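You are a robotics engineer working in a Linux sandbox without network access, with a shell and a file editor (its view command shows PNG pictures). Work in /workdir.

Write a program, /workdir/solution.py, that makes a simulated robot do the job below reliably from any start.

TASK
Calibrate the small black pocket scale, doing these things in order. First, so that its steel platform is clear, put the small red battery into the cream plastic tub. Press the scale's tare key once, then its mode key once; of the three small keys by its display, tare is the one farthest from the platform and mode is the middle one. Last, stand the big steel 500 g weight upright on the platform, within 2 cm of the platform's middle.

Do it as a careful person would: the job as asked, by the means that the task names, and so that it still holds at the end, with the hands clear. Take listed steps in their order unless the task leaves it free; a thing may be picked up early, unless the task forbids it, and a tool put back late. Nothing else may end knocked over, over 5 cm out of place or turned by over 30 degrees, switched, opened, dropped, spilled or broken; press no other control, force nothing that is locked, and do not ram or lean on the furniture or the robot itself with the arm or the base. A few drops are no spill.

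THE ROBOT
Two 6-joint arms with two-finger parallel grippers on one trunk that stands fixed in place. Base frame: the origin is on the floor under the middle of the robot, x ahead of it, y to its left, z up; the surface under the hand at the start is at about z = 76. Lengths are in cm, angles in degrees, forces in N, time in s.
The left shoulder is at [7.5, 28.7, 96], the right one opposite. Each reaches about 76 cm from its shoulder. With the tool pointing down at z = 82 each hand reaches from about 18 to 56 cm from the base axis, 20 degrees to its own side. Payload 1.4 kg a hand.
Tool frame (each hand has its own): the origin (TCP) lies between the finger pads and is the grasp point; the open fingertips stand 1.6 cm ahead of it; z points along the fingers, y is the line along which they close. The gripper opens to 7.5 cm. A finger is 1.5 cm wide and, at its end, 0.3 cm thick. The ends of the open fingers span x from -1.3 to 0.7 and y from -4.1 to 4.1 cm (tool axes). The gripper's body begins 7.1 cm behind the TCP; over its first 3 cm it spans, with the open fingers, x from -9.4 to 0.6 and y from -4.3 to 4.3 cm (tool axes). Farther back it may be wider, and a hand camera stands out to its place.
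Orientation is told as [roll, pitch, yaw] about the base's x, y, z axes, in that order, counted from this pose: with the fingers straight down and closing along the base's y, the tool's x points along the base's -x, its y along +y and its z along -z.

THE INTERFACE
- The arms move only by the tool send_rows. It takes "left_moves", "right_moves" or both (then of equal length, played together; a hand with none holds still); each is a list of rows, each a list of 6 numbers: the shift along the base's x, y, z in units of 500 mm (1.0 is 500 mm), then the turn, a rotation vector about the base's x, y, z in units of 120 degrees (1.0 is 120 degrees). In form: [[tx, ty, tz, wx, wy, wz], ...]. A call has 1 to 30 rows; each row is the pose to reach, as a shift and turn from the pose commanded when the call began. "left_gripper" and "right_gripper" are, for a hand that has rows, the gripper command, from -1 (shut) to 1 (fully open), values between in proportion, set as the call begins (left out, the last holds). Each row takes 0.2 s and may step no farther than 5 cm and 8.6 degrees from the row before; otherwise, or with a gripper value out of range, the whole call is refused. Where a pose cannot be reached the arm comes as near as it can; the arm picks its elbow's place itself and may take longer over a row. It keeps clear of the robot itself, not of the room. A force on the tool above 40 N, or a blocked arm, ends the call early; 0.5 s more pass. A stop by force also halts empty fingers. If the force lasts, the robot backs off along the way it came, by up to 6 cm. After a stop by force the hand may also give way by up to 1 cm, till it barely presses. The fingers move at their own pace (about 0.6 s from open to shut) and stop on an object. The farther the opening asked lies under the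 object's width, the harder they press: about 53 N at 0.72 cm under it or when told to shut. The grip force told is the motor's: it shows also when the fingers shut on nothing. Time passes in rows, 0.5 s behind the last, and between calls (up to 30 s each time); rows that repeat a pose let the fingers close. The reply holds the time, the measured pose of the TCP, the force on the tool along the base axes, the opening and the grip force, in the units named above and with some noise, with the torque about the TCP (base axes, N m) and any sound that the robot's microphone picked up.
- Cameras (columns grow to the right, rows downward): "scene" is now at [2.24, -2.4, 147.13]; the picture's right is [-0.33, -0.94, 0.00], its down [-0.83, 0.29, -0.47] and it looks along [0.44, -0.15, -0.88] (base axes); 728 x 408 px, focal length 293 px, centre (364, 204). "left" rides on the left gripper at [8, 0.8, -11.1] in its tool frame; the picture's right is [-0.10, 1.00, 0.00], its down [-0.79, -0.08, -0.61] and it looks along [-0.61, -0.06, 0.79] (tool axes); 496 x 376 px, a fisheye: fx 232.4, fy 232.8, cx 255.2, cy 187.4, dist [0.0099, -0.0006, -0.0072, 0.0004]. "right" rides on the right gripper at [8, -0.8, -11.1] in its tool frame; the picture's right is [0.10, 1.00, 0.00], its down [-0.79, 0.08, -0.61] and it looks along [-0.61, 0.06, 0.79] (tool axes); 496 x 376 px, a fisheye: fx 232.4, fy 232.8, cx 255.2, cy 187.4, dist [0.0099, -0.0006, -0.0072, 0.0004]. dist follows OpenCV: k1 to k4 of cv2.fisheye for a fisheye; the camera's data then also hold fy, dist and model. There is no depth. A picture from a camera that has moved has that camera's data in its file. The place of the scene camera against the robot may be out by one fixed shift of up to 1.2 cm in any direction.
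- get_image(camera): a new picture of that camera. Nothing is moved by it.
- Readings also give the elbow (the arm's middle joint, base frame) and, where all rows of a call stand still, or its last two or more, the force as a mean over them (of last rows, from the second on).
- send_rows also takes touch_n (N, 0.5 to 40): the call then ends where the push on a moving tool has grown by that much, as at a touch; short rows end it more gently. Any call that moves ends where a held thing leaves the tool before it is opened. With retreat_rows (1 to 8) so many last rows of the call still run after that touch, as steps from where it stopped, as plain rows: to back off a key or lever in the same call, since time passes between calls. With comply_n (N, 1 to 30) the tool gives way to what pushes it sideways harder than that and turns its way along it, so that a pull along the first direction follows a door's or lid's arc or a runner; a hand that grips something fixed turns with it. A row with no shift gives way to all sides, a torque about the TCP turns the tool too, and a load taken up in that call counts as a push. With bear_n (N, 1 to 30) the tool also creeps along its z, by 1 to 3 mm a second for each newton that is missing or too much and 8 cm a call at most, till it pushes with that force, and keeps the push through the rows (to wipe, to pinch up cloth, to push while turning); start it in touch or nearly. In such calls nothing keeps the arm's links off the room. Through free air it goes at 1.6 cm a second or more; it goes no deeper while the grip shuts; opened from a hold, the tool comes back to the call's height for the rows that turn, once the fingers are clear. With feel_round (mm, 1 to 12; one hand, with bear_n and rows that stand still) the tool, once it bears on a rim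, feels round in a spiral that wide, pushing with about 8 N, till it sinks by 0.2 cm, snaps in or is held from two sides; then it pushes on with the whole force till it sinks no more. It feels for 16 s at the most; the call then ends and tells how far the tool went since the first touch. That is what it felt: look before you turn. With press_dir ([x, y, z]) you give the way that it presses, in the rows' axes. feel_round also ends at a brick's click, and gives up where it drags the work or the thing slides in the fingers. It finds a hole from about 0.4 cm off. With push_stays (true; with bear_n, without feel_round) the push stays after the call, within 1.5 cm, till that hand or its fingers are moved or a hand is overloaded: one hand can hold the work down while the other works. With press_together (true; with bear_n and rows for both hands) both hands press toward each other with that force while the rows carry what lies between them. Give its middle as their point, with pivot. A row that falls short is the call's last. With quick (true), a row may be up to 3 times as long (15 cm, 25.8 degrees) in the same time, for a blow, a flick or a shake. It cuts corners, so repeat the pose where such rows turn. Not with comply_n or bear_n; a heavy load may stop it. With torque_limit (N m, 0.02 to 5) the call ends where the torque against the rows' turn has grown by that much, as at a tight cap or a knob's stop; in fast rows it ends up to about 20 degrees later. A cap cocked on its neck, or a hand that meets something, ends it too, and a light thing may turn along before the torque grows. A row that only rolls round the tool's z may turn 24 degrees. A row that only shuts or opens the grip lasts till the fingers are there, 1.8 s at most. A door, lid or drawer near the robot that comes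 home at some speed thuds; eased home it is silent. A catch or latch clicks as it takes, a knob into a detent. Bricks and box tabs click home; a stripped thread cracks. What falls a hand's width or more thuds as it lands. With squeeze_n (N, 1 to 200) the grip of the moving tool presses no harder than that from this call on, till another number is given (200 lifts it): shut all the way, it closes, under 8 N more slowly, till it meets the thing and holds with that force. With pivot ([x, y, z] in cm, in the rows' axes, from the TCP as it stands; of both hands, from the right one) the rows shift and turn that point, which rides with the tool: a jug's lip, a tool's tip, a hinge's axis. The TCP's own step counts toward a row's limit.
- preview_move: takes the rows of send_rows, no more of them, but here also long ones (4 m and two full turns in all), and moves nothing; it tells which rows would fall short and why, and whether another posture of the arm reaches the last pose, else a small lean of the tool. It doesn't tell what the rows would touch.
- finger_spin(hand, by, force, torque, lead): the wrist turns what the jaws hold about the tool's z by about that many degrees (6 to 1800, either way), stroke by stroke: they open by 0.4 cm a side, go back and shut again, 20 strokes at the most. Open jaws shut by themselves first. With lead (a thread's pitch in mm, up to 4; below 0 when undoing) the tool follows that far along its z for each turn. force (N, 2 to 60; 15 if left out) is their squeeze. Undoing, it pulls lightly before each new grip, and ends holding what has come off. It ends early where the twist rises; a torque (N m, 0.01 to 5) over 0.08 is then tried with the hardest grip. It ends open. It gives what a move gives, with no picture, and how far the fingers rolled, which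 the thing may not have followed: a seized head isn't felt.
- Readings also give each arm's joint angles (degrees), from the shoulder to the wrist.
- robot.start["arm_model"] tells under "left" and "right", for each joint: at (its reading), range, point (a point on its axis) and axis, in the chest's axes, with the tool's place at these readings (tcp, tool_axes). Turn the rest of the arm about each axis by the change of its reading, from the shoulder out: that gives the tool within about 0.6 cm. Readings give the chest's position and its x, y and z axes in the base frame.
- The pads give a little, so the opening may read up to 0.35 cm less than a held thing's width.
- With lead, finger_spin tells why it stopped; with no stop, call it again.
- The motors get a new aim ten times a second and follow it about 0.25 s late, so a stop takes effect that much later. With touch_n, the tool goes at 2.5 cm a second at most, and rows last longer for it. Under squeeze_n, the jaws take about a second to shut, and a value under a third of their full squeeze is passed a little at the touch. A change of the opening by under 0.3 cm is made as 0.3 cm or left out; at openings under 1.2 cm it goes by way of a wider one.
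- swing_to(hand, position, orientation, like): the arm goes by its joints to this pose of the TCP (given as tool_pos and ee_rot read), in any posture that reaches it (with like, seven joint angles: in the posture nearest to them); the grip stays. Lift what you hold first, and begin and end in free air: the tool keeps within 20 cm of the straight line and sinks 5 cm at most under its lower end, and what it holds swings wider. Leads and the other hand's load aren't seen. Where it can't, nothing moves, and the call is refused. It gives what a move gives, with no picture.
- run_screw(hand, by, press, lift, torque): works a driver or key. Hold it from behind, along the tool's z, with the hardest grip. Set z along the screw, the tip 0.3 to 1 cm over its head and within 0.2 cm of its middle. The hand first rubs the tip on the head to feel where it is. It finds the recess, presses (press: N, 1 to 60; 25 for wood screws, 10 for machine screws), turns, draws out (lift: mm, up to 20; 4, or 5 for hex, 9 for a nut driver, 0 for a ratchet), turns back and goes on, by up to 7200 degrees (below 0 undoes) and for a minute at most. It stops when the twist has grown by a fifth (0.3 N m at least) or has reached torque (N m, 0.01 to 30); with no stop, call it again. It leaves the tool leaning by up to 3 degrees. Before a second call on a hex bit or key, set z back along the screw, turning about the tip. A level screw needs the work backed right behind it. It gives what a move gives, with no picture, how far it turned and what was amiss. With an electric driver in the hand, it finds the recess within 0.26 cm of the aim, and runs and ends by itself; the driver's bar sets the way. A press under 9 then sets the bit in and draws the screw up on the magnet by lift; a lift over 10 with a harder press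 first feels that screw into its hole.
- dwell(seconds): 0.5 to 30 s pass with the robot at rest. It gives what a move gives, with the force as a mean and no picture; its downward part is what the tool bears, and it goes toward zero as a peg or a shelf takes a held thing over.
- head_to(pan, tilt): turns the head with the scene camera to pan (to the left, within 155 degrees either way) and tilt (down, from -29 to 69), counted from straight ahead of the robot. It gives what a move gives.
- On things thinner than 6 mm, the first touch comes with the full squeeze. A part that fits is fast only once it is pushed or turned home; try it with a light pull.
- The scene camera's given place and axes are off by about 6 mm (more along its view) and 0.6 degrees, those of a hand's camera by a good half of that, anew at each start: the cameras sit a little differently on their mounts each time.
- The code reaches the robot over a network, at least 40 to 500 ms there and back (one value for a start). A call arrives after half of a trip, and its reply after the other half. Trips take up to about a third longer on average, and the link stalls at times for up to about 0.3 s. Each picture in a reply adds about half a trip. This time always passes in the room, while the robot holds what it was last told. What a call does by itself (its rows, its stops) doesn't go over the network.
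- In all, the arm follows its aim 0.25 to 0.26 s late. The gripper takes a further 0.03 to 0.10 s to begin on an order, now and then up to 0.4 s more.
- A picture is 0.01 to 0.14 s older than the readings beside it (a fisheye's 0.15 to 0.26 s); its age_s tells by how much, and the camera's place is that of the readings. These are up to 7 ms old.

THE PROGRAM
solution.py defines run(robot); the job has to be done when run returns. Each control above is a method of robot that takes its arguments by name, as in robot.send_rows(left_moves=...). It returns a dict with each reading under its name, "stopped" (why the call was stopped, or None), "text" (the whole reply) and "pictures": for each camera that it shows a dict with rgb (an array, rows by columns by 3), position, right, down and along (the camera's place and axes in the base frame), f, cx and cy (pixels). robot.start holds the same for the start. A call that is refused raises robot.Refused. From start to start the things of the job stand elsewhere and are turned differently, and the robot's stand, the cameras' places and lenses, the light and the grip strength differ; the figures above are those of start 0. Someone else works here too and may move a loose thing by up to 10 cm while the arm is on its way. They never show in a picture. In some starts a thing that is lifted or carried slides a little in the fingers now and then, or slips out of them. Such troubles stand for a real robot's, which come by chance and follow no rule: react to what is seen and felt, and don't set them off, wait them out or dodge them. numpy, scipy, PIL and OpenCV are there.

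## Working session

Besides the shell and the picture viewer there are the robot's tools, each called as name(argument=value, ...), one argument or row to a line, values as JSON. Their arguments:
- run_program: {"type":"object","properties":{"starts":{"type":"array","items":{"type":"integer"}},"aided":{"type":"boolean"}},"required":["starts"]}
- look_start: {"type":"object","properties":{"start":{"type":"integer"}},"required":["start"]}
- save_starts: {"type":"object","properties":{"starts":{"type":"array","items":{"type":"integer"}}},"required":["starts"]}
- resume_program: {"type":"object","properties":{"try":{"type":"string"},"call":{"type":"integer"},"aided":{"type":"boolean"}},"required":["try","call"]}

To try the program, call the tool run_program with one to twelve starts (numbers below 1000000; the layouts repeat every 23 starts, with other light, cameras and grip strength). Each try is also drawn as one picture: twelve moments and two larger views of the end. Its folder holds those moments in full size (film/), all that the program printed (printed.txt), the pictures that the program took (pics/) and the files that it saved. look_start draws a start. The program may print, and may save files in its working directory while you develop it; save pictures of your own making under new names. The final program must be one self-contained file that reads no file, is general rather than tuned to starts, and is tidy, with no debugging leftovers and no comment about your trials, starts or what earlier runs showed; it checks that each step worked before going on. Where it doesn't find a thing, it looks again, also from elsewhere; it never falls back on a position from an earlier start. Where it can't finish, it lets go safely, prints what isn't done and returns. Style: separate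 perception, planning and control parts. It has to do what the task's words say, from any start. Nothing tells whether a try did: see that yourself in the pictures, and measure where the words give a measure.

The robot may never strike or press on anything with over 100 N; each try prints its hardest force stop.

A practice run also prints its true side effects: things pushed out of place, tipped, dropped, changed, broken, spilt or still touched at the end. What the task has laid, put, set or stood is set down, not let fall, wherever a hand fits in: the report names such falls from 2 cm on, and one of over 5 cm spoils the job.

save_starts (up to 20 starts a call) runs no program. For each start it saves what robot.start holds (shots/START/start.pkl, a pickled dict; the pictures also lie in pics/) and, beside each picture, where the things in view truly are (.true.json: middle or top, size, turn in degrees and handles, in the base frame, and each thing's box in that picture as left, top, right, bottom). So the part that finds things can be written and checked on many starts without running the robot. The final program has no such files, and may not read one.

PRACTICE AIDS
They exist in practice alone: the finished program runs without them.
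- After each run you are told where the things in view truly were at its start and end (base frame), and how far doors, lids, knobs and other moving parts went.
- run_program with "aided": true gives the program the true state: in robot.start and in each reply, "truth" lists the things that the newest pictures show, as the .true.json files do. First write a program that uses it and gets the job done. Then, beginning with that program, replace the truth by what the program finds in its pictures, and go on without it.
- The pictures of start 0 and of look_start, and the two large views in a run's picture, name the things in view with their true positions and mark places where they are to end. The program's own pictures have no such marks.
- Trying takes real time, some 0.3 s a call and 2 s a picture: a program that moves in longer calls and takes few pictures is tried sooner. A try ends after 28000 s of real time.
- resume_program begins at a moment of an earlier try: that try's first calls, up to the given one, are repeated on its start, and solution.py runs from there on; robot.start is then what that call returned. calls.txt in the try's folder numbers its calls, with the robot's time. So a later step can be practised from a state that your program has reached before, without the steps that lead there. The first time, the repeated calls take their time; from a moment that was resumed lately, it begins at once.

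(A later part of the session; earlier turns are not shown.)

View /workdir/v/a.png

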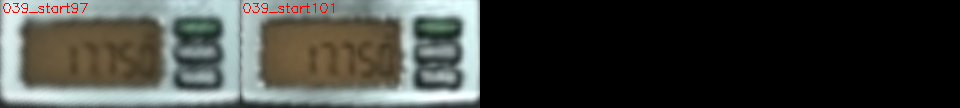

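run_program(
  starts=[104,105,106,107,108,109,110,111,112,113,114],
)

```text
start 104: the program ran to its end; ended at 179 s after 102 calls; force stops 0; side effects: none; picture: runs/040_start104/film.png
truly, at the start (base frame, cm): battery middle [44.1, -2.3, 78.5], turned 62.0 degrees; spent battery tub middle [49.6, 16.2, 79.0], turned 20.0 degrees; calibration weight middle [54.0, -28.7, 79.3], turned -79.0 degrees; pocket scale platform top [49.9, -5.0, 78.1], turned -90.0 degrees; pocket scale middle [48.5, -5.0, 77.1], turned -90.0 degrees; tester slider middle [59.4, -38.7, 77.7], slid to 0.0 (shut 0.0, open 2.0); battery tester middle [61.6, -42.0, 77.0], turned -90.0 degrees; weighing dish middle [60.5, 22.5, 77.1], turned -90.0 degrees
truly, at the end (base frame, cm): battery middle [50.0, 16.2, 76.9], turned 161.0 degrees; spent battery tub middle [49.7, 16.2, 79.0], turned 20.0 degrees; tare key middle [43.8, -7.1, 77.9], slid to -0.0 (shut 0.0, open 0.1); mode key middle [44.5, -7.1, 77.9], slid to -0.0 (shut 0.0, open 0.1); calibration weight middle [49.8, -5.2, 81.4], turned -83.0 degrees; pocket scale platform top [50.1, -5.1, 78.1], turned -90.0 degrees; power key middle [45.1, -7.1, 77.9], slid to -0.0 (shut 0.0, open 0.1); tester slider middle [59.4, -38.7, 77.7], slid to 0.0 (shut 0.0, open 2.0); pocket scale middle [48.7, -5.1, 77.1], turned -90.0 degrees; battery tester middle [61.6, -42.0, 77.0], turned -90.0 degrees; weighing dish middle [60.5, 22.5, 77.1], turned -90.0 degrees
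truly, parts that move: tester slider slides from 0 (shut) to 20 (open) mm: 0 at the start, 0 to 0 on the way, 0 at the end; left work table drawer slides from 0 (shut) to 661 (open) mm: 0 at the start, 0 to 0 on the way, 0 at the end; tare key slides from 0 (shut) to 1 (open) mm: -0 at the start, -0 to -0 on the way, -0 at the end; mode key slides from 0 (shut) to 1 (open) mm: -0 at the start, -0 to -0 on the way, -0 at the end; power key slides from 0 (shut) to 1 (open) mm: -0 at the start, -0 to -0 on the way, -0 at the end; right work table drawer slides from 0 (shut) to 661 (open) mm: 0 at the start, 0 to 0 on the way, 0 at the end; case hook turns from 0 (shut) to 70 (open) degrees: 0 at the start, 0 to 0 on the way, 0 at the end
The job is done.

start 105: the program ran to its end; ended at 173 s after 109 calls; force stops 0; side effects: none; picture: runs/040_start105/film.png
truly, at the start (base frame, cm): battery middle [47.4, 1.8, 78.6], turned 158.0 degrees; spent battery tub middle [43.1, 19.0, 79.0], turned -146.0 degrees; calibration weight middle [48.3, -9.6, 79.3], turned 36.0 degrees; pocket scale platform top [44.9, 0.0, 78.1], turned -90.0 degrees; pocket scale middle [43.5, 0.0, 77.1], turned -90.0 degrees; weighing dish middle [55.5, 27.5, 77.1], turned -90.0 degrees; tester slider middle [54.4, -33.7, 77.7], slid to 0.0 (shut 0.0, open 2.0); battery tester middle [56.6, -37.0, 77.0], turned -90.0 degrees; small weighing dish middle [65.0, 27.5, 76.8], turned -90.0 degrees
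truly, at the end (base frame, cm): battery middle [42.9, 19.0, 76.9], turned 170.0 degrees; spent battery tub middle [43.1, 19.0, 79.0], turned -146.0 degrees; tare key middle [38.6, -2.0, 77.9], slid to -0.0 (shut 0.0, open 0.1); mode key middle [39.3, -2.0, 77.9], slid to -0.0 (shut 0.0, open 0.1); calibration weight middle [44.4, 0.0, 81.4], turned 8.0 degrees; pocket scale platform top [44.9, 0.0, 78.1], turned -90.0 degrees; tester slider middle [54.4, -33.7, 77.7], slid to 0.0 (shut 0.0, open 2.0); weighing dish middle [55.5, 27.5, 77.1], turned -90.0 degrees; battery tester middle [56.6, -37.0, 77.0], turned -90.0 degrees; power key middle [39.9, -2.0, 77.9], slid to -0.0 (shut 0.0, open 0.1); wash bowl middle [40.0, -65.5, 78.8], turned -90.0 degrees; pocket scale middle [43.5, 0.0, 77.1], turned -90.0 degrees; teaspoon middle [60.0, 47.0, 76.7], turned -82.0 degrees; battery middle [63.0, -46.2, 76.9], turned 0.0 degrees
truly, parts that move: tester slider slides from 0 (shut) to 20 (open) mm: 0 at the start, 0 to 0 on the way, 0 at the end; left work table drawer slides from 0 (shut) to 661 (open) mm: 0 at the start, 0 to 0 on the way, 0 at the end; tare key slides from 0 (shut) to 1 (open) mm: -0 at the start, -0 to -0 on the way, -0 at the end; mode key slides from 0 (shut) to 1 (open) mm: -0 at the start, -0 to -0 on the way, -0 at the end; power key slides from 0 (shut) to 1 (open) mm: -0 at the start, -0 to -0 on the way, -0 at the end; right work table drawer slides from 0 (shut) to 661 (open) mm: 0 at the start, 0 to 0 on the way, 0 at the end; case hook turns from 0 (shut) to 70 (open) degrees: 0 at the start, 0 to 0 on the way, 0 at the end; tester needle turns from -44 (shut) to 46 (open) degrees: -44 at the start, -44 to -44 on the way, -44 at the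 end
The job is done.

start 106: the program ran to its end; ended at 165 s after 102 calls; force stops 0; side effects: none; picture: runs/040_start106/film.png
truly, at the start (base frame, cm): battery middle [45.1, 2.0, 78.6], turned -177.0 degrees; spent battery tub middle [38.2, 15.3, 79.0], turned 18.0 degrees; calibration weight middle [50.5, -18.8, 79.3], turned 152.0 degrees; pocket scale platform top [49.9, 0.0, 78.1], turned -90.0 degrees; pocket scale middle [48.5, 0.0, 77.1], turned -90.0 degrees
truly, at the end (base frame, cm): battery middle [38.0, 15.4, 76.9], turned 158.0 degrees; spent battery tub middle [38.1, 15.5, 79.0], turned 18.0 degrees; calibration weight middle [49.8, 0.0, 81.4], turned 155.0 degrees; pocket scale platform top [49.9, 0.0, 78.1], turned -90.0 degrees; tester slider middle [59.4, -33.7, 77.7], slid to 0.0 (shut 0.0, open 2.0); weighing dish middle [60.5, 27.5, 77.1], turned -90.0 degrees; battery tester middle [61.6, -37.0, 77.0], turned -90.0 degrees; wash bowl middle [45.0, -65.5, 78.8], turned -90.0 degrees
truly, parts that move: tester slider slides from 0 (shut) to 20 (open) mm: 0 at the start, 0 to 0 on the way, 0 at the end; left work table drawer slides from 0 (shut) to 661 (open) mm: 0 at the start, 0 to 0 on the way, 0 at the end; tare key slides from 0 (shut) to 1 (open) mm: -0 at the start, -0 to -0 on the way, -0 at the end; mode key slides from 0 (shut) to 1 (open) mm: -0 at the start, -0 to -0 on the way, -0 at the end; power key slides from 0 (shut) to 1 (open) mm: -0 at the start, -0 to -0 on the way, -0 at the end; right work table drawer slides from 0 (shut) to 661 (open) mm: 0 at the start, 0 to 0 on the way, 0 at the end; case hook turns from 0 (shut) to 70 (open) degrees: 0 at the start, 0 to 0 on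 the way, 0 at the end
The job is done.

start 107: the program ran to its end; ended at 210 s after 119 calls; force stops 0; side effects: none; picture: runs/040_start107/film.png
truly, at the start (base frame, cm): battery middle [41.3, 1.8, 78.5], turned -7.0 degrees; spent battery tub middle [34.8, 23.7, 79.0], turned -49.0 degrees; calibration weight middle [40.4, -20.1, 79.3], turned 86.0 degrees; pocket scale platform top [44.9, 5.0, 78.1], turned -90.0 degrees; pocket scale middle [43.5, 5.0, 77.1], turned -90.0 degrees; tester slider middle [54.4, -28.7, 77.7], slid to 0.0 (shut 0.0, open 2.0); weighing dish middle [55.5, 32.5, 77.1], turned -90.0 degrees; battery tester middle [56.6, -32.0, 77.0], turned -90.0 degrees
truly, at the end (base frame, cm): battery middle [34.9, 23.7, 76.9], turned -13.0 degrees; spent battery tub middle [34.8, 23.7, 79.0], turned -49.0 degrees; tare key middle [38.6, 3.0, 77.9], slid to -0.0 (shut 0.0, open 0.1); mode key middle [39.3, 3.0, 77.9], slid to -0.0 (shut 0.0, open 0.1); calibration weight middle [44.5, 5.1, 81.4], turned 65.0 degrees; pocket scale platform top [44.9, 5.0, 78.1], turned -90.0 degrees; tester slider middle [54.4, -28.7, 77.7], slid to 0.0 (shut 0.0, open 2.0); battery tester middle [56.6, -32.0, 77.0], turned -90.0 degrees; weighing dish middle [55.5, 32.5, 77.1], turned -90.0 degrees; wash bowl middle [40.0, -60.5, 78.8], turned -90.0 degrees; power key middle [39.9, 3.0, 77.9], slid to -0.0 (shut 0.0, open 0.1); pocket scale middle [43.5, 5.0, 77.1], turned -90.0 degrees; battery middle [63.0, -41.2, 76.9], turned 0.0 degrees; battery middle [63.0, -43.7, 76.9], turned 0.0 degrees
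truly, parts that move: tester slider slides from 0 (shut) to 20 (open) mm: 0 at the start, 0 to 0 on the way, 0 at the end; left work table drawer slides from 0 (shut) to 661 (open) mm: 0 at the start, 0 to 0 on the way, 0 at the end; tare key slides from 0 (shut) to 1 (open) mm: -0 at the start, -0 to -0 on the way, -0 at the end; mode key slides from 0 (shut) to 1 (open) mm: -0 at the start, -0 to -0 on the way, -0 at the end; power key slides from 0 (shut) to 1 (open) mm: -0 at the start, -0 to -0 on the way, -0 at the end; right work table drawer slides from 0 (shut) to 661 (open) mm: 0 at the start, 0 to 0 on the way, 0 at the end; tester needle turns from -44 (shut) to 46 (open) degrees: -44 at the start, -44 to -44 on the way, -44 at the end; case hook turns from 0 (shut) to 70 (open) degrees: 0 at the start, 0 to 0 on the way, 0 at the end
The job is done.

start 108: the program ran to its end; ended at 191 s after 114 calls; force stops 0; side effects: none; picture: runs/040_start108/film.png
truly, at the start (base frame, cm): battery middle [42.6, 2.5, 78.6], turned -134.0 degrees; spent battery tub middle [39.1, 19.8, 79.0], turned 153.0 degrees; calibration weight middle [47.1, -17.3, 79.3], turned 177.0 degrees; pocket scale platform top [44.9, 5.0, 78.1], turned -90.0 degrees; pocket scale middle [43.5, 5.0, 77.1], turned -90.0 degrees; weighing dish middle [55.5, 32.5, 77.1], turned -90.0 degrees; tester slider middle [54.5, -28.7, 77.7], slid to 0.0 (shut 0.0, open 2.0)
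truly, at the end (base frame, cm): battery middle [39.1, 20.8, 76.9], turned 168.0 degrees; spent battery tub middle [39.1, 19.8, 79.0], turned 153.0 degrees; calibration weight middle [44.6, 5.0, 81.4], turned 175.0 degrees; pocket scale platform top [44.9, 5.0, 78.1], turned -90.0 degrees; tester slider middle [54.5, -28.7, 77.7], slid to 0.0 (shut 0.0, open 2.0); weighing dish middle [55.5, 32.5, 77.1], turned -90.0 degrees; wash bowl middle [40.0, -60.5, 78.8], turned -90.0 degrees; battery tester middle [56.6, -32.0, 77.0], turned -90.0 degrees; pocket scale middle [43.5, 5.0, 77.1], turned -90.0 degrees; teaspoon middle [60.0, 52.0, 76.7], turned -82.0 degrees
truly, parts that move: tester slider slides from 0 (shut) to 20 (open) mm: 0 at the start, 0 to 0 on the way, 0 at the end; right work table drawer slides from 0 (shut) to 661 (open) mm: 0 at the start, 0 to 0 on the way, 0 at the end; left work table drawer slides from 0 (shut) to 661 (open) mm: 0 at the start, 0 to 0 on the way, 0 at the end; tare key slides from 0 (shut) to 1 (open) mm: -0 at the start, -0 to -0 on the way, -0 at the end; mode key slides from 0 (shut) to 1 (open) mm: -0 at the start, -0 to -0 on the way, -0 at the end; power key slides from 0 (shut) to 1 (open) mm: -0 at the start, -0 to -0 on the way, -0 at the end; case hook turns from 0 (shut) to 70 (open) degrees: 0 at the start, 0 to 0 on the way, 0 at the end
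Trouble: the weight is not where it was last seen.
The job is done.

start 109: the program ran to its end; ended at 166 s after 127 calls; force stops 0; side effects: none; picture: runs/040_start109/film.png
truly, at the start (base frame, cm): battery middle [39.0, -3.6, 78.6], turned -64.0 degrees; spent battery tub middle [36.6, 6.3, 79.0], turned -167.0 degrees; calibration weight middle [38.1, -26.6, 79.3], turned -135.0 degrees; pocket scale platform top [39.9, -5.0, 78.1], turned -90.0 degrees; pocket scale middle [38.5, -5.0, 77.1], turned -90.0 degrees; tester slider middle [49.4, -38.7, 77.7], slid to 0.0 (shut 0.0, open 2.0); battery tester middle [51.6, -42.0, 77.0], turned -90.0 degrees; weighing dish middle [50.5, 22.5, 77.1], turned -90.0 degrees; woven mat middle [63.0, -7.0, 76.1], its own corners [[46.5, 16.0, 76.1], [46.5, -30.0, 76.1], [79.5, -30.0, 76.1], [79.5, 16.0, 76.1]], 100% lying open; small weighing dish middle [60.0, 22.5, 76.8], turned -90.0 degrees; battery middle [58.0, -51.2, 76.9], turned 0.0 degrees
truly, at the end (base frame, cm): battery middle [36.4, 6.4, 76.9], turned -33.0 degrees; spent battery tub middle [36.6, 6.3, 79.0], turned -167.0 degrees; tare key middle [33.6, -7.0, 77.9], slid to -0.0 (shut 0.0, open 0.1); calibration weight middle [39.7, -4.8, 81.4], turned -143.0 degrees; pocket scale platform top [39.9, -5.0, 78.1], turned -90.0 degrees; tester slider middle [49.4, -38.7, 77.7], slid to 0.0 (shut 0.0, open 2.0); weighing dish middle [50.5, 22.5, 77.1], turned -90.0 degrees; battery tester middle [51.6, -42.0, 77.0], turned -90.0 degrees; pocket scale middle [38.5, -5.0, 77.1], turned -90.0 degrees; teaspoon middle [55.0, 42.0, 76.7], turned -82.0 degrees; lid middle [65.0, 34.0, 84.2], turned -82.0 degrees; small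 weighing dish middle [60.0, 22.5, 76.8], turned -90.0 degrees; lentil jar middle [65.0, 34.0, 80.3], turned -82.0 degrees
truly, parts that move: tester slider slides from 0 (shut) to 20 (open) mm: 0 at the start, 0 to 0 on the way, 0 at the end; tare key slides from 0 (shut) to 1 (open) mm: -0 at the start, -0 to -0 on the way, -0 at the end; mode key slides from 0 (shut) to 1 (open) mm: -0 at the start, -0 to -0 on the way, -0 at the end; power key slides from 0 (shut) to 1 (open) mm: -0 at the start, -0 to -0 on the way, -0 at the end; case hook turns from 0 (shut) to 70 (open) degrees: 0 at the start, 0 to 0 on the way, 0 at the end
The job is done.

start 110: the program ran to its end; ended at 167 s after 103 calls; force stops 0; side effects: none; picture: runs/040_start110/film.png
truly, at the start (base frame, cm): battery middle [41.5, 2.7, 78.6], turned -17.0 degrees; spent battery tub middle [37.8, 10.4, 79.0], turned 172.0 degrees; calibration weight middle [45.0, -21.0, 79.3], turned 13.0 degrees; pocket scale platform top [44.9, 0.0, 78.1], turned -90.0 degrees; pocket scale middle [43.5, 0.0, 77.1], turned -90.0 degrees; tester slider middle [54.4, -33.7, 77.7], slid to 0.0 (shut 0.0, open 2.0); teaspoon middle [60.0, 47.0, 76.7], turned -82.0 degrees; weighing dish middle [55.5, 27.5, 77.1], turned -90.0 degrees; battery tester middle [56.6, -37.0, 77.0], turned -90.0 degrees; beaker middle [57.0, 66.5, 79.5], turned -90.0 degrees
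truly, at the end (base frame, cm): battery middle [37.5, 11.1, 76.9], turned -28.0 degrees; spent battery tub middle [37.7, 10.7, 79.0], turned 175.0 degrees; calibration weight middle [44.8, -0.1, 81.4], turned -3.0 degrees; pocket scale platform top [44.9, 0.0, 78.1], turned -90.0 degrees; tester slider middle [54.4, -33.7, 77.7], slid to 0.0 (shut 0.0, open 2.0); battery tester middle [56.6, -37.0, 77.0], turned -90.0 degrees; weighing dish middle [55.5, 27.5, 77.1], turned -90.0 degrees; wash bowl middle [40.0, -65.5, 78.8], turned -90.0 degrees; pocket scale middle [43.5, 0.0, 77.1], turned -90.0 degrees; teaspoon middle [60.0, 47.0, 76.7], turned -82.0 degrees
truly, parts that move: tester slider slides from 0 (shut) to 20 (open) mm: 0 at the start, 0 to 0 on the way, 0 at the end; left work table drawer slides from 0 (shut) to 661 (open) mm: 0 at the start, 0 to 0 on the way, 0 at the end; right work table drawer slides from 0 (shut) to 661 (open) mm: 0 at the start, 0 to 0 on the way, 0 at the end; tare key slides from 0 (shut) to 1 (open) mm: -0 at the start, -0 to -0 on the way, -0 at the end; mode key slides from 0 (shut) to 1 (open) mm: -0 at the start, -0 to -0 on the way, -0 at the end; power key slides from 0 (shut) to 1 (open) mm: -0 at the start, -0 to -0 on the way, -0 at the end; case hook turns from 0 (shut) to 70 (open) degrees: 0 at the start, 0 to 0 on the way, 0 at the end
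The job is done.

start 111: the program ran to its end; ended at 165 s after 107 calls; force stops 0; side effects: none; picture: runs/040_start111/film.png
truly, at the start (base frame, cm): battery middle [55.6, 1.0, 78.6], turned 167.0 degrees; spent battery tub middle [46.5, 16.3, 79.0], turned -147.0 degrees; calibration weight middle [52.3, -16.0, 79.3], turned -49.0 degrees; pocket scale platform top [54.9, 0.0, 78.1], turned -90.0 degrees; pocket scale middle [53.5, 0.0, 77.1], turned -90.0 degrees
truly, at the end (base frame, cm): battery middle [46.3, 16.7, 76.9], turned 167.0 degrees; spent battery tub middle [46.5, 16.3, 79.0], turned -147.0 degrees; calibration weight middle [54.3, 0.0, 81.4], turned -67.0 degrees; pocket scale platform top [54.9, 0.0, 78.1], turned -90.0 degrees
truly, parts that move: tester slider slides from 0 (shut) to 20 (open) mm: 0 at the start, 0 to 0 on the way, 0 at the end; left work table drawer slides from 0 (shut) to 661 (open) mm: 0 at the start, 0 to 0 on the way, 0 at the end; tare key slides from 0 (shut) to 1 (open) mm: -0 at the start, -0 to -0 on the way, -0 at the end; mode key slides from 0 (shut) to 1 (open) mm: -0 at the start, -0 to -0 on the way, -0 at the end; power key slides from 0 (shut) to 1 (open) mm: -0 at the start, -0 to -0 on the way, -0 at the end; right work table drawer slides from 0 (shut) to 661 (open) mm: 0 at the start, 0 to 0 on the way, 0 at the end; case hook turns from 0 (shut) to 70 (open) degrees: 0 at the start, 0 to 0 on the way, 0 at the end
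The job is done.

start 112: the program ran to its end; ended at 188 s after 127 calls; force stops 0; side effects: none; picture: runs/040_start112/film.png
truly, at the start (base frame, cm): battery middle [36.9, -3.5, 78.6], turned 176.0 degrees; spent battery tub middle [31.1, 6.3, 79.0], turned 145.0 degrees; calibration weight middle [43.4, -14.7, 79.3], turned 37.0 degrees; pocket scale platform top [39.9, -5.0, 78.1], turned -90.0 degrees; pocket scale middle [38.5, -5.0, 77.1], turned -90.0 degrees; tester slider middle [49.4, -38.7, 77.7], slid to 0.0 (shut 0.0, open 2.0); weighing dish middle [50.5, 22.5, 77.1], turned -90.0 degrees; battery tester middle [51.6, -42.0, 77.0], turned -90.0 degrees; woven mat middle [63.0, -7.0, 76.1], its own corners [[46.5, 16.0, 76.1], [46.5, -30.0, 76.1], [79.5, -30.0, 76.1], [79.5, 16.0, 76.1]], 100% lying open
truly, at the end (base frame, cm): battery middle [31.2, 7.1, 76.9], turned 137.0 degrees; spent battery tub middle [31.1, 6.7, 79.0], turned 144.0 degrees; calibration weight middle [39.7, -5.3, 81.4], turned 15.0 degrees; pocket scale platform top [39.9, -5.4, 78.1], turned -87.0 degrees; tester slider middle [49.4, -38.7, 77.7], slid to 0.0 (shut 0.0, open 2.0); battery tester middle [51.6, -42.0, 77.0], turned -90.0 degrees; weighing dish middle [50.5, 22.5, 77.1], turned -90.0 degrees; pocket scale middle [38.5, -5.5, 77.1], turned -87.0 degrees; teaspoon middle [55.0, 42.0, 76.7], turned -82.0 degrees; lid middle [65.0, 34.0, 84.2], turned -82.0 degrees; small weighing dish middle [60.0, 22.5, 76.8], turned -90.0 degrees; battery middle [58.0, -53.7, 76.9], turned 0.0 degrees
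truly, parts that move: tester slider slides from 0 (shut) to 20 (open) mm: 0 at the start, 0 to 0 on the way, 0 at the end; tare key slides from 0 (shut) to 1 (open) mm: -0 at the start, -0 to -0 on the way, -0 at the end; mode key slides from 0 (shut) to 1 (open) mm: -0 at the start, -0 to -0 on the way, -0 at the end; power key slides from 0 (shut) to 1 (open) mm: -0 at the start, -0 to -0 on the way, -0 at the end; case hook turns from 0 (shut) to 70 (open) degrees: 0 at the start, 0 to 0 on the way, 0 at the end; weight case lid turns from 0 (shut) to 92 (open) degrees: -0 at the start, -0 to -0 on the way, -0 at the end; tester needle turns from -44 (shut) to 46 (open) degrees: -44 at the start, -44 to -44 on the way, -44 at the end
The job is done.

start 113: the program ran to its end; ended at 169 s after 114 calls; force stops 0; side effects: none; picture: runs/040_start113/film.png
truly, at the start (base frame, cm): battery middle [37.7, 0.3, 78.6], turned 155.0 degrees; spent battery tub middle [33.2, 11.8, 79.0], turned -37.0 degrees; calibration weight middle [40.6, -20.0, 79.3], turned -10.0 degrees; pocket scale platform top [39.9, 0.0, 78.1], turned -90.0 degrees; pocket scale middle [38.5, 0.0, 77.1], turned -90.0 degrees; tester slider middle [49.4, -33.7, 77.7], slid to 0.0 (shut 0.0, open 2.0); battery tester middle [51.6, -37.0, 77.0], turned -90.0 degrees; weighing dish middle [50.5, 27.5, 77.1], turned -90.0 degrees
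truly, at the end (base frame, cm): battery middle [32.9, 12.4, 76.9], turned 148.0 degrees; spent battery tub middle [33.2, 12.0, 79.0], turned -37.0 degrees; calibration weight middle [39.7, 0.0, 81.4], turned -27.0 degrees; pocket scale platform top [39.9, 0.0, 78.1], turned -90.0 degrees; tester slider middle [49.4, -33.7, 77.7], slid to 0.0 (shut 0.0, open 2.0); battery tester middle [51.6, -37.0, 77.0], turned -90.0 degrees; weighing dish middle [50.5, 27.5, 77.1], turned -90.0 degrees; teaspoon middle [55.0, 47.0, 76.7], turned -82.0 degrees; wash bowl middle [35.0, -65.5, 78.8], turned -90.0 degrees; pocket scale middle [38.5, 0.0, 77.1], turned -90.0 degrees; small weighing dish middle [60.0, 27.5, 76.8], turned -90.0 degrees; battery tray middle [58.0, -50.0, 76.6], turned -90.0 degrees; lid middle [65.0, 39.0, 84.2], turned -82.0 degrees
truly, parts that move: tester slider slides from 0 (shut) to 20 (open) mm: 0 at the start, 0 to 0 on the way, 0 at the end; tare key slides from 0 (shut) to 1 (open) mm: -0 at the start, -0 to -0 on the way, -0 at the end; mode key slides from 0 (shut) to 1 (open) mm: -0 at the start, -0 to -0 on the way, -0 at the end; power key slides from 0 (shut) to 1 (open) mm: -0 at the start, -0 to -0 on the way, -0 at the end; case hook turns from 0 (shut) to 70 (open) degrees: 0 at the start, 0 to 0 on the way, 0 at the end
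The job is done.

start 114: the program ran to its end; ended at 208 s after 116 calls; force stops 0; side effects: none; picture: runs/040_start114/film.png
truly, at the start (base frame, cm): battery middle [36.7, 0.0, 78.6], turned 141.0 degrees; spent battery tub middle [36.9, 13.2, 79.0], turned 95.0 degrees; calibration weight middle [37.6, -19.1, 79.3], turned -140.0 degrees; pocket scale platform top [39.9, 0.0, 78.1], turned -90.0 degrees; pocket scale middle [38.5, 0.0, 77.1], turned -90.0 degrees; weighing dish middle [50.5, 27.5, 77.1], turned -90.0 degrees; tester slider middle [49.4, -33.7, 77.7], slid to 0.0 (shut 0.0, open 2.0); battery tester middle [51.6, -37.0, 77.0], turned -90.0 degrees
truly, at the end (base frame, cm): battery middle [36.8, 13.6, 76.9], turned 146.0 degrees; spent battery tub middle [36.9, 13.2, 79.0], turned 95.0 degrees; tare key middle [33.6, -2.0, 77.9], slid to -0.0 (shut 0.0, open 0.1); calibration weight middle [39.6, 0.2, 81.4], turned -161.0 degrees; pocket scale platform top [39.9, 0.0, 78.1], turned -90.0 degrees; tester slider middle [49.4, -33.7, 77.7], slid to 0.0 (shut 0.0, open 2.0); weighing dish middle [50.5, 27.5, 77.1], turned -90.0 degrees; battery tester middle [51.6, -37.0, 77.0], turned -90.0 degrees; teaspoon middle [55.0, 47.0, 76.7], turned -82.0 degrees; pocket scale middle [38.5, 0.0, 77.1], turned -90.0 degrees; wash bowl middle [35.0, -65.5, 78.8], turned -90.0 degrees; small weighing dish middle [60.0, 27.5, 76.8], turned -90.0 degrees; lid middle [65.0, 39.0, 84.2], turned -82.0 degrees; battery middle [58.0, -48.7, 76.9], turned 0.0 degrees; battery tray middle [58.0, -50.0, 76.6], turned -90.0 degrees; lentil jar middle [65.0, 39.0, 80.3], turned -82.0 degrees
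truly, parts that move: tester slider slides from 0 (shut) to 20 (open) mm: 0 at the start, 0 to 0 on the way, 0 at the end; tare key slides from 0 (shut) to 1 (open) mm: -0 at the start, -0 to -0 on the way, -0 at the end; mode key slides from 0 (shut) to 1 (open) mm: -0 at the start, -0 to -0 on the way, -0 at the end; power key slides from 0 (shut) to 1 (open) mm: -0 at the start, -0 to -0 on the way, -0 at the end; case hook turns from 0 (shut) to 70 (open) degrees: 0 at the start, 0 to 0 on the way, 0 at the end
The job is done.
```

```bash
cd /workdir && python dispf.py 040; for d in runs/039_* runs/040_*; do cmp -s $d/solution.py solution.py || echo differs $d; done
```

```text
(no output)
```

View /workdir/v/a.png

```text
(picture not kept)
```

```bash
cd /workdir && cat src/40_job.py | head -c 29000
```

```text
def inspect(hand, posture, place):
    """A picture of a place from a hand's camera."""
    hand.move(viewing_pose(hand, posture, place))
    return hand.look()


def come_down(hand, aim, stages):
    """Lower a hand towards the pose that aim finds anew in each picture, and give that pose.

    A stage is a height above the pose, with the misses allowed there sideways and in height.
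    """
    target = aim()
    for height, sideways, upwards in stages:
        hand.move(raised(target, height), step=1.2)
        first = target
        for _ in range(8):
            target = aim()
            miss = raised(target, height)[0] - hand.pose[0]
            if np.hypot(*miss[:2]) < sideways and abs(miss[2]) < upwards:
                break
            if ground_distance(target[0], first[0]) > 3:
                raise Trouble("the thing under the hand has moved")
            if np.linalg.norm(miss) < 0.8:
                hand.nudge(hand.pose[0], miss)
            else:
                hand.move(raised(target, height), step=0.7)
        else:
            raise Trouble("the hand does not settle over its work")
    return target


def line_up_with_key(hand, key_frame):
    """Bring the edge of the shut fingertips just over the middle of a key, and give its height.

    key_frame finds the key anew in each picture. The edge is kept on the line along which the
    shoulder alone lowers it onto the key.
    """
    clicks = hand.clicks
    for _ in range(30):
        frame, edge = key_frame(), placed(hand.pose, KEY_EDGE)
        height, way = max(within(frame, edge)[2], 0), hand.sinking_way(edge)
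        landing = within(frame, edge + height * way) * [1, 1, 0]
        on_line = abs(landing[0]) < 0.08 + 0.15 * max(height - 0.6, 0) and abs(landing[1]) < 0.22
        if hand.clicks > clicks:
            raise Trouble("a key has clicked early")
        if np.linalg.norm(landing) > 3:
            raise Trouble("the scale has been moved")
        if on_line and height < 0.68:
            return height
        if on_line:
            hand.nudge(edge, (height - 0.5) * way)
        elif height < 0.25 + 0.6 * np.linalg.norm(landing):
            hand.nudge(edge, -0.5 * way)
        else:
            hand.nudge(edge, -frame[1] @ landing, by_shoulder=False)
    raise Trouble("the fingertips do not settle over the key")


def press_key(hand, key_frame):
    """Tap a key, harder each time, till its click is heard."""
    clicks = hand.clicks
    for newtons in (8.0, 10.0, 14.0):
        gap = line_up_with_key(hand, key_frame)
        hand.tap(placed(hand.pose, KEY_EDGE), gap, newtons)
        if hand.clicks > clicks:
            return
    raise Trouble("the key does not click")


# ----------------------------------------------------------------------------------------------
# Control: the job
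# ----------------------------------------------------------------------------------------------

@dataclass
class Grip:
    """How a thing is held."""
    around: float          # the opening with which the fingers go round it and leave it
    least: float           # the openings between which they have it as they should
    most: float
    squeeze: float
    newtons: float         # what it weighs


GRIPS = {"battery": Grip(BATTERY_OPENING, 0.5, 1.4, 20, 0.1),
         "knob": Grip(KNOB_OPENING, 2.9, 3.6, 9.5, 0.0),
         "weight": Grip(WEIGHT_OPENING, 3.5, 4.2, 200, 4.9)}


def pinch(hand, name):
    """Shut the fingers round a thing."""
    grip = GRIPS[name]
    hand.grip(0.0, grip.squeeze)
    if not grip.least < hand.opening < grip.most:
        hand.grip(grip.around)
        raise Trouble(f"the fingers did not get the {name}")


@dataclass
class Load:
    """A thing in a hand."""
    name: str
    hand: Hand
    foot: np.ndarray       # the middle of its underside, in the tool's frame
    home: np.ndarray       # where that was as the thing was taken
    axes: np.ndarray       # and the tool's axes then

    @property
    def place(self):
        return placed(self.hand.pose, self.foot)


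class Job:
    """The steps, and what is known of the things. A place that is None has to be sought."""
    ATTEMPTS = 8
    PARKED = {"left": (26, 32, 101), "right": (26, -32, 101)}
    ASIDE = {"left": (18, 48, 101), "right": (18, -48, 101)}
    VIEWPOINTS = [(0, PARKED),
                  (-35, {**PARKED, "right": (18, -14, 101)}),
                  (35, {**PARKED, "left": (18, 14, 101)})]
    TRAVEL_Z = TABLE_Z + HOVER

    def __init__(self, robot):
        self.robot = robot
        self.hands = [Hand(robot, side) for side in self.PARKED]
        self.places = dict.fromkeys(("scale", "battery", "tub", "weight"))
        self.misses = {name: [] for name in self.places}
        self.sighted = set()               # what a hand's camera has found in the present attempt
        self.lifted = set()
        self.load = None
        self.clicks_before = {}

    def attempt(self, step):
        """Do a step, trying again after trouble. Tells whether it got done."""
        for _ in range(self.ATTEMPTS):
            self.sighted.clear()
            try:
                self.recover()
                step()
                return True
            except (Trouble, self.robot.Refused) as trouble:
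                print(f"Trouble: {trouble}.")
        return False

    def recover(self):
        """Let go of a load that has slipped, and lift the empty hands clear of the things."""
        load = self.load
        if load and load.hand.has_slipped:
            load.hand.least_opening, ground = 0.0, at_height(load.place, TABLE_Z)
            self.places[load.name] = (
                replace(self.places["battery"], red_middle=ground) if load.name == "battery" else ground)
            load.hand.rest()
            if load.hand.opening > GRIPS[load.name].least / 2:
                load.hand.lower_till_borne(4.5)
            self.let_go()
        for hand in self.hands:
            if not hand.least_opening:
                hand.rise(self.TRAVEL_Z, step=1.2)

    def finish(self):
        """Put back what is still held, and take the hands away."""
        self.put_back()
        for hand in self.hands:
            self.park(hand)

    # Looking

    def park(self, hand, spots=PARKED):
        spot = np.array(spots[hand.side], float)
        if np.linalg.norm(hand.pose[0] - spot) > 4:
            hand.rise(self.TRAVEL_Z)
            hand.move((spot, FINGERS_DOWN))

    def survey(self, pan, spots):
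        """Look over the table with the head for the things whose places are not known."""
        self.put_back()
        for hand in self.hands:
            self.park(hand, spots)
        self.robot.head_to(pan=pan, tilt=58)
        view = View(self.robot.get_image(camera="scene")["pictures"]["scene"])
        for hand in self.hands:
            hand.hide_in(view)
        places = self.places
        if places["scale"] is None:
            places["scale"] = spot_scale(view, self.misses["scale"])
        if places["scale"] is not None:
            for name, match in (("tub", match_tub), ("weight", match_weight)):
                if places[name] is None:
                    places[name] = spot_beside(view, match, places["scale"], self.misses[name])
            if places["battery"] is None:
                misses = [battery.middle for battery in self.misses["battery"]]
                reach = 75 if "battery" in self.lifted else 28
                places["battery"] = find_battery(view, places["scale"], places["scale"][0], reach, misses)

    def seek(self, *names):
        """Look for things whose places are not known, from one viewpoint after another."""
        first = max(sum(len(self.misses[name]) for name in names) - 1, 0)
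        for index in range(first, first + len(self.VIEWPOINTS)):
            if any(self.places[name] is None for name in names):
                self.survey(*self.VIEWPOINTS[index % len(self.VIEWPOINTS)])

    def need(self, *names):
        self.seek(*names)
        for name in names:
            if self.places[name] is None:
                raise Trouble(f"the {name} is not to be seen")
        return [self.places[name] for name in names]

    def forget(self, name, reason):
        """Give up the place of a thing, so that it is sought anew, and rather elsewhere."""
        self.misses[name].append(self.places[name])
        self.places[name] = None
        raise Trouble(f"the {name} is {reason}")

    def note(self, name, found):
        """Keep what a close look has found. A thing that was in sight just now gets a second look."""
        if found is None and name in self.sighted:
            raise Trouble(f"the {name} is lost from sight")
        if found is None:
            self.forget(name, "not where it was last seen")
        self.sighted.add(name)
        self.places[name] = found
        return found

    def see(self, name, find, view):
        return self.note(name, find(view, self.places[name]))

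    def glimpse_scale(self, hand, view, least_visible=0.3, weight=None):
        """The scale's pose or None, with the weight's foot at this place if it is in the way."""
        clear = view if weight is None else view.without(weight_body(weight))
        scale = find_scale(clear, self.places["scale"], least_visible)
        if scale is not None and np.linalg.norm(scale[0] - view.pose[0]) < 30:
            scale = hand.level(view, scale)
        return scale

    def see_scale(self, hand, view, least_visible=0.3, weight=None):
        return self.note("scale", self.glimpse_scale(hand, view, least_visible, weight))

    def obstacles(self, *names):
        sizes = {"tub": (TUB_RADIUS, TUB_HEIGHT), "weight": (WEIGHT_RADIUS, WEIGHT_HEIGHT)}
        return [Obstacle((self.places[name], np.eye(3)), *sizes[name])
                for name in names if self.places[name] is not None]

    # Hands and their loads

    def choose(self, name, plan, hand=None):
        """The best hand for the work on a thing, and its postures. The other hand makes way."""
        def cost(option):
            arm, chosen = option
            at_hand = ground_distance(arm.pose[0], self.places["scale"][0]) < 9
            return sum(posture.cost for posture in chosen) - 0.5 * at_hand

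        hand, chosen = min(((arm, plan(arm)) for arm in ([hand] if hand else self.hands)), key=cost)
        if not np.isfinite(sum(posture.cost for posture in chosen)):
            self.forget(name, "out of reach")
        for other in self.hands:
            if other is not hand:
                crowded = ground_distance(self.PARKED[other.side], self.places["scale"][0]) < 20
                self.park(other, self.ASIDE if crowded else self.PARKED)
        return hand, *chosen

    def take(self, name, hand, foot):
        """Grip a thing and take up its weight."""
        pinch(hand, name)
        self.load = Load(name, hand, within(hand.pose, foot) * [1, 0, 1], foot, hand.pose[1])
        self.lifted.add(name)
        hand.least_opening = GRIPS[name].least
        hand.bear(foot, -GRIPS[name].newtons)

    def let_go(self, opening=None):
        load, self.load = self.load, None
        load.hand.least_opening = 0.0
        load.hand.grip(opening or GRIPS[load.name].around)

    def set_down(self):
        """Lower the load till it stands, hand its weight over, and let go."""
        load = self.load
        if not load.hand.lower_till_borne(4.5):
            raise Trouble(f"nothing bears the {load.name} where it should")
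        load.hand.bear(load.place, 0.7 * GRIPS[load.name].newtons)
        self.let_go()

    def put_back(self):
        load = self.load
        if load:
            for height in (max(load.place[2] - load.home[2], 2.0), 2.0):
                load.hand.move((load.home + height * UP - load.axes @ load.foot, load.axes), step=1.2)
            self.set_down()

    # The battery

    def clear_platform(self):
        if not self.load and "battery" in self.lifted and self.battery_is_in_tub():
            return
        self.need("scale", "tub")
        if not self.load:
            self.take_battery()
        hand = self.load.hand
        self.put_into_tub(hand)
        if not self.battery_is_in_tub(hand):
            raise Trouble("the battery does not show in the tub")

    def tub_plan(self, arm):
        return [tub_posture(arm, self.places["tub"], self.obstacles("weight"))]

    def take_battery(self):
        if self.misses["battery"]:
            self.seek("battery")
        scale = self.places["scale"]
        battery = self.places["battery"] or Battery(placed(scale, PLATFORM), scale[1][:, 0], 0.0)
        self.places["battery"] = battery

        def plan(arm):
            obstacles = self.obstacles("tub", "weight")
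            return [battery_posture(arm, self.places["battery"], self.places["scale"], obstacles),
                    *self.tub_plan(arm)]

        def sight(view):
            known = self.places["battery"]
            found = self.note("battery", find_battery(view, self.places["scale"], known.middle, 16))
            found.cap_ahead += known.cap_ahead * (found.axis @ known.axis) ** 3
            return battery_grasp(found, posture)

        def aim():
            view = hand.look()
            self.places["scale"] = self.glimpse_scale(hand, view) or self.places["scale"]
            return sight(view)

        hand, posture, _ = self.choose("battery", plan)
        hand.grip(FULL_OPENING)
        view = inspect(hand, posture, placed(scale, SCALE_TOP * UP))
        self.see_scale(hand, view, 0.7)
        if not over_scale(scale, battery.middle):
            view = inspect(hand, posture, battery.middle)
        sight(view)
        hand, posture, _ = self.choose("battery", plan, hand)
        grasp = battery_grasp(self.places["battery"], posture)
        if clearance(grasp, BATTERY_OPENING, self.obstacles("tub", "weight")) < -0.4:
            raise Trouble("the fingers have no room beside the battery")
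        hand.move(raised(grasp, HOVER - 2))
        hand.grip(BATTERY_OPENING)
        grasp = come_down(hand, aim, [(3.5, 1.0, 1.0), (1.2, 0.35, 0.4)])
        if clear_of_keys(self.places["scale"], grasp):
            hand.move(raised(grasp, 0.3), step=0.5)
            hand.lower_till_borne(1.6)
        else:
            come_down(hand, aim, [(0.0, 0.5, 0.14)])
        self.take("battery", hand, self.places["battery"].middle - BATTERY_RADIUS * UP)

    def put_into_tub(self, hand):
        def aim():
            return posture.pose(self.see("tub", find_tub, hand.look()) + TUB_RELEASE * UP)

        hand.rise(self.TRAVEL_Z, step=1.2)
        hand, posture = self.choose("tub", self.tub_plan, hand)
        hand.move(posture.pose(at_height(self.places["tub"], self.TRAVEL_Z + 2)))
        target = come_down(hand, aim, [(8.0, 1.5, 1.0), (5.8, 0.35, 0.5)])
        hand.move(target, step=0.8)
        if np.linalg.norm(hand.pose[0] - target[0]) > 1.0:
            raise Trouble("the hand did not get into the tub")
        self.let_go(1.9)
        hand.move(raised(target, 6.0), step=1.0)

    def battery_is_in_tub(self, hand=None):
        _, tub = self.need("scale", "tub")
        hand, posture = self.choose("tub", self.tub_plan, hand)
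        hand.move(posture.pose(tub + (TUB_RELEASE + TUB_VIEW) * UP))
        view = hand.look()
        return battery_in_tub(view, self.see("tub", find_tub, view))

    # The keys

    def press(self, name):
        """Press a key, unless its click has been heard already."""
        def plan(arm):
            return [key_posture(arm, self.places["scale"], self.obstacles("tub", "weight"))]

        def key_frame():
            scale = self.see_scale(hand, hand.look())
            return placed(scale, KEYS[name]), scale[1]

        clicks = sum(hand.clicks for hand in self.hands)
        if clicks > self.clicks_before.setdefault(name, clicks):
            return
        scale, = self.need("scale")
        hand, posture = self.choose("scale", plan)
        if hand.mount_score < 0.9:
            hand.grip(FULL_OPENING)
        self.see_scale(hand, inspect(hand, posture, scale[0]), 0.7)
        if not hand.mount_score:
            raise Trouble("the hand's camera does not show the fingers clearly")
        hand, posture = self.choose("scale", plan, hand)
        hand.grip(0.0)
        come_down(hand, lambda: posture.pose(key_frame()[0], KEY_EDGE), [(3.0, 1.0, 1.0), (1.2, 1.0, 0.5)])
        press_key(hand, key_frame)

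    # The weight

    def stand_weight(self):
        if not self.load and "weight" in self.lifted and self.weight_is_on_platform():
            return
        self.need("scale")
        if not self.load:
            self.take_weight()
        hand = self.load.hand
        self.put_onto_platform(hand)
        if not self.weight_is_on_platform(hand):
            raise Trouble("the weight does not stand on the platform's middle")

    def take_weight(self):
        def plan(arm):
            return weight_postures(arm, self.places["weight"], self.places["scale"], self.obstacles("tub"))

        def sight(view):
            on_scale = over_scale(scale, self.places["weight"])
            find = find_weight_on_scale if on_scale else find_weight_on_table
            return weight_grasp(self.see("weight", find, view), posture)

        scale, weight = self.need("scale", "weight")
        hand, posture, placing = self.choose("weight", plan)
        hand.grip(FULL_OPENING)
        view = inspect(hand, placing, placed(scale, PLATFORM + 1.5 * UP))
        scale = self.see_scale(hand, view, weight=weight)
        view = inspect(hand, posture, weight + 3 * UP)
        if "weight" in self.lifted and (fallen := find_fallen_weight(view, scale, weight)):
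            self.right_weight(hand, scale, fallen)
            view = inspect(hand, posture, self.places["weight"] + 3 * UP)
        sight(view)
        hand, posture, _ = self.choose("weight", plan, hand)
        hand.grip(WEIGHT_OPENING)
        grasp = come_down(hand, lambda: sight(hand.look()), [(HOVER, 1.5, 1.5), (5.8, 0.4, 0.6)])
        hand.move(grasp, step=1.2)
        weight = self.places["weight"]
        self.take("weight", hand, weight)
        hand.move(raised(hand.pose, first_lift(scale, weight)), step=0.8)

    def right_weight(self, hand, scale, fallen):
        """Raise the fallen weight by its knob, pinched so lightly that it swivels between the pads."""
        def plan(arm):
            knob, obstacles = placed(fallen, FALLEN_KNOB), self.obstacles("tub") + [scale_obstacle(scale)]
            return [across_posture(arm, knob, fallen[1][:, 0], KNOB_OPENING, obstacles)]

        def aim():
            nonlocal fallen
            fallen = find_fallen_weight(hand.look(), scale, self.places["weight"], fallen[1][:, 0])
            self.note("weight", fallen and at_height(fallen[0], TABLE_Z))
            return posture.along(fallen[1][:, 0]).pose(placed(fallen, FALLEN_KNOB), KNOB_PADS)

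        self.note("weight", at_height(fallen[0], TABLE_Z))
        hand, posture = self.choose("weight", plan, hand)
        hand.move(viewing_pose(hand, posture, fallen[0]))
        hand.grip(KNOB_OPENING)
        grasp = come_down(hand, aim, [(7.0, 1.5, 1.5), (4.0, 0.3, 0.5)])
        hand.move(grasp, step=0.8)
        try:
            pinch(hand, "knob")
            for knob in righting_path(fallen, scale):
                hand.move((knob - grasp[1] @ KNOB_PADS, grasp[1]), step=0.6)
            self.places["weight"] = at_height(knob, TABLE_Z)
            hand.lower_till_borne(2.0)
        finally:
            hand.grip(WEIGHT_OPENING)
        hand.rise(self.TRAVEL_Z, step=1.2)

    def watch_weight(self):
        """A picture from the hand with the weight, in which it shows whether that has slid down."""
        load = self.load
        view = load.hand.look()
        slide = weight_slide(view, load.place)
        if slide > 0.6:
            load.foot = within(load.hand.pose, load.place - slide * UP)
        return view

    def put_onto_platform(self, hand):
        """Carry the weight low, and over the scale's edge in short legs with a look before each."""
        def plan(arm):
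            return [platform_posture(arm, scale, self.obstacles("tub"), lean_of(load.axes))]

        load, scale = self.load, self.places["scale"]
        hand, posture = self.choose("scale", plan, hand)
        if ground_distance(load.place, placed(scale, PLATFORM)) > 10:
            self.watch_weight()
            foot = at_height(load.place, load.home[2] + first_lift(scale, load.place))
            hand.move(posture.pose(beside_platform(scale, foot), load.foot), step=1.2)
        for _ in range(15):
            leg = next_leg(self.see_scale(hand, self.watch_weight(), weight=load.place), load.place)
            if leg is None:
                break
            hand.move(posture.pose(load.place + leg, load.foot), step=1.0)
        else:
            raise Trouble("the weight does not settle over the platform")
        self.places["weight"] = placed(self.places["scale"], PLATFORM)
        hand.move(posture.pose(self.places["weight"] + 0.7 * UP, load.foot), step=0.5)
        self.set_down()
        hand.move((hand.pose[0] + 3.0 * UP - 4.0 * heading(posture.yaw), hand.pose[1]), step=1.0)
        hand.rise(self.TRAVEL_Z + SCALE_TOP + 1)

    def weight_is_on_platform(self, hand=None):
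        scale, = self.need("scale")
        hand, posture = self.choose("scale", lambda arm: [platform_posture(arm, scale, [])], hand)
        view = inspect(hand, posture, placed(scale, PLATFORM + 1.5 * UP))
        platform = placed(self.see_scale(hand, view, weight=placed(scale, PLATFORM)), PLATFORM)
        weight = find_weight_on_scale(view, platform)
        if weight is None:
            return False
        self.places["weight"] = weight
        return ground_distance(weight, platform) < 1.5


def run(robot):
    job = Job(robot)
    steps = [("putting the battery into the tub", job.clear_platform),
             ("pressing the tare key", partial(job.press, "tare")),
             ("pressing the mode key", partial(job.press, "mode")),
             ("standing the weight on the platform", job.stand_weight)]
    while steps and job.attempt(steps[0][1]):
        steps.pop(0)
    undone = [name for name, _ in steps] + ([] if job.attempt(job.finish) else ["taking the hands away"])
    print("Not done: " + ", ".join(undone) + "." if undone else "The job is done.")
```

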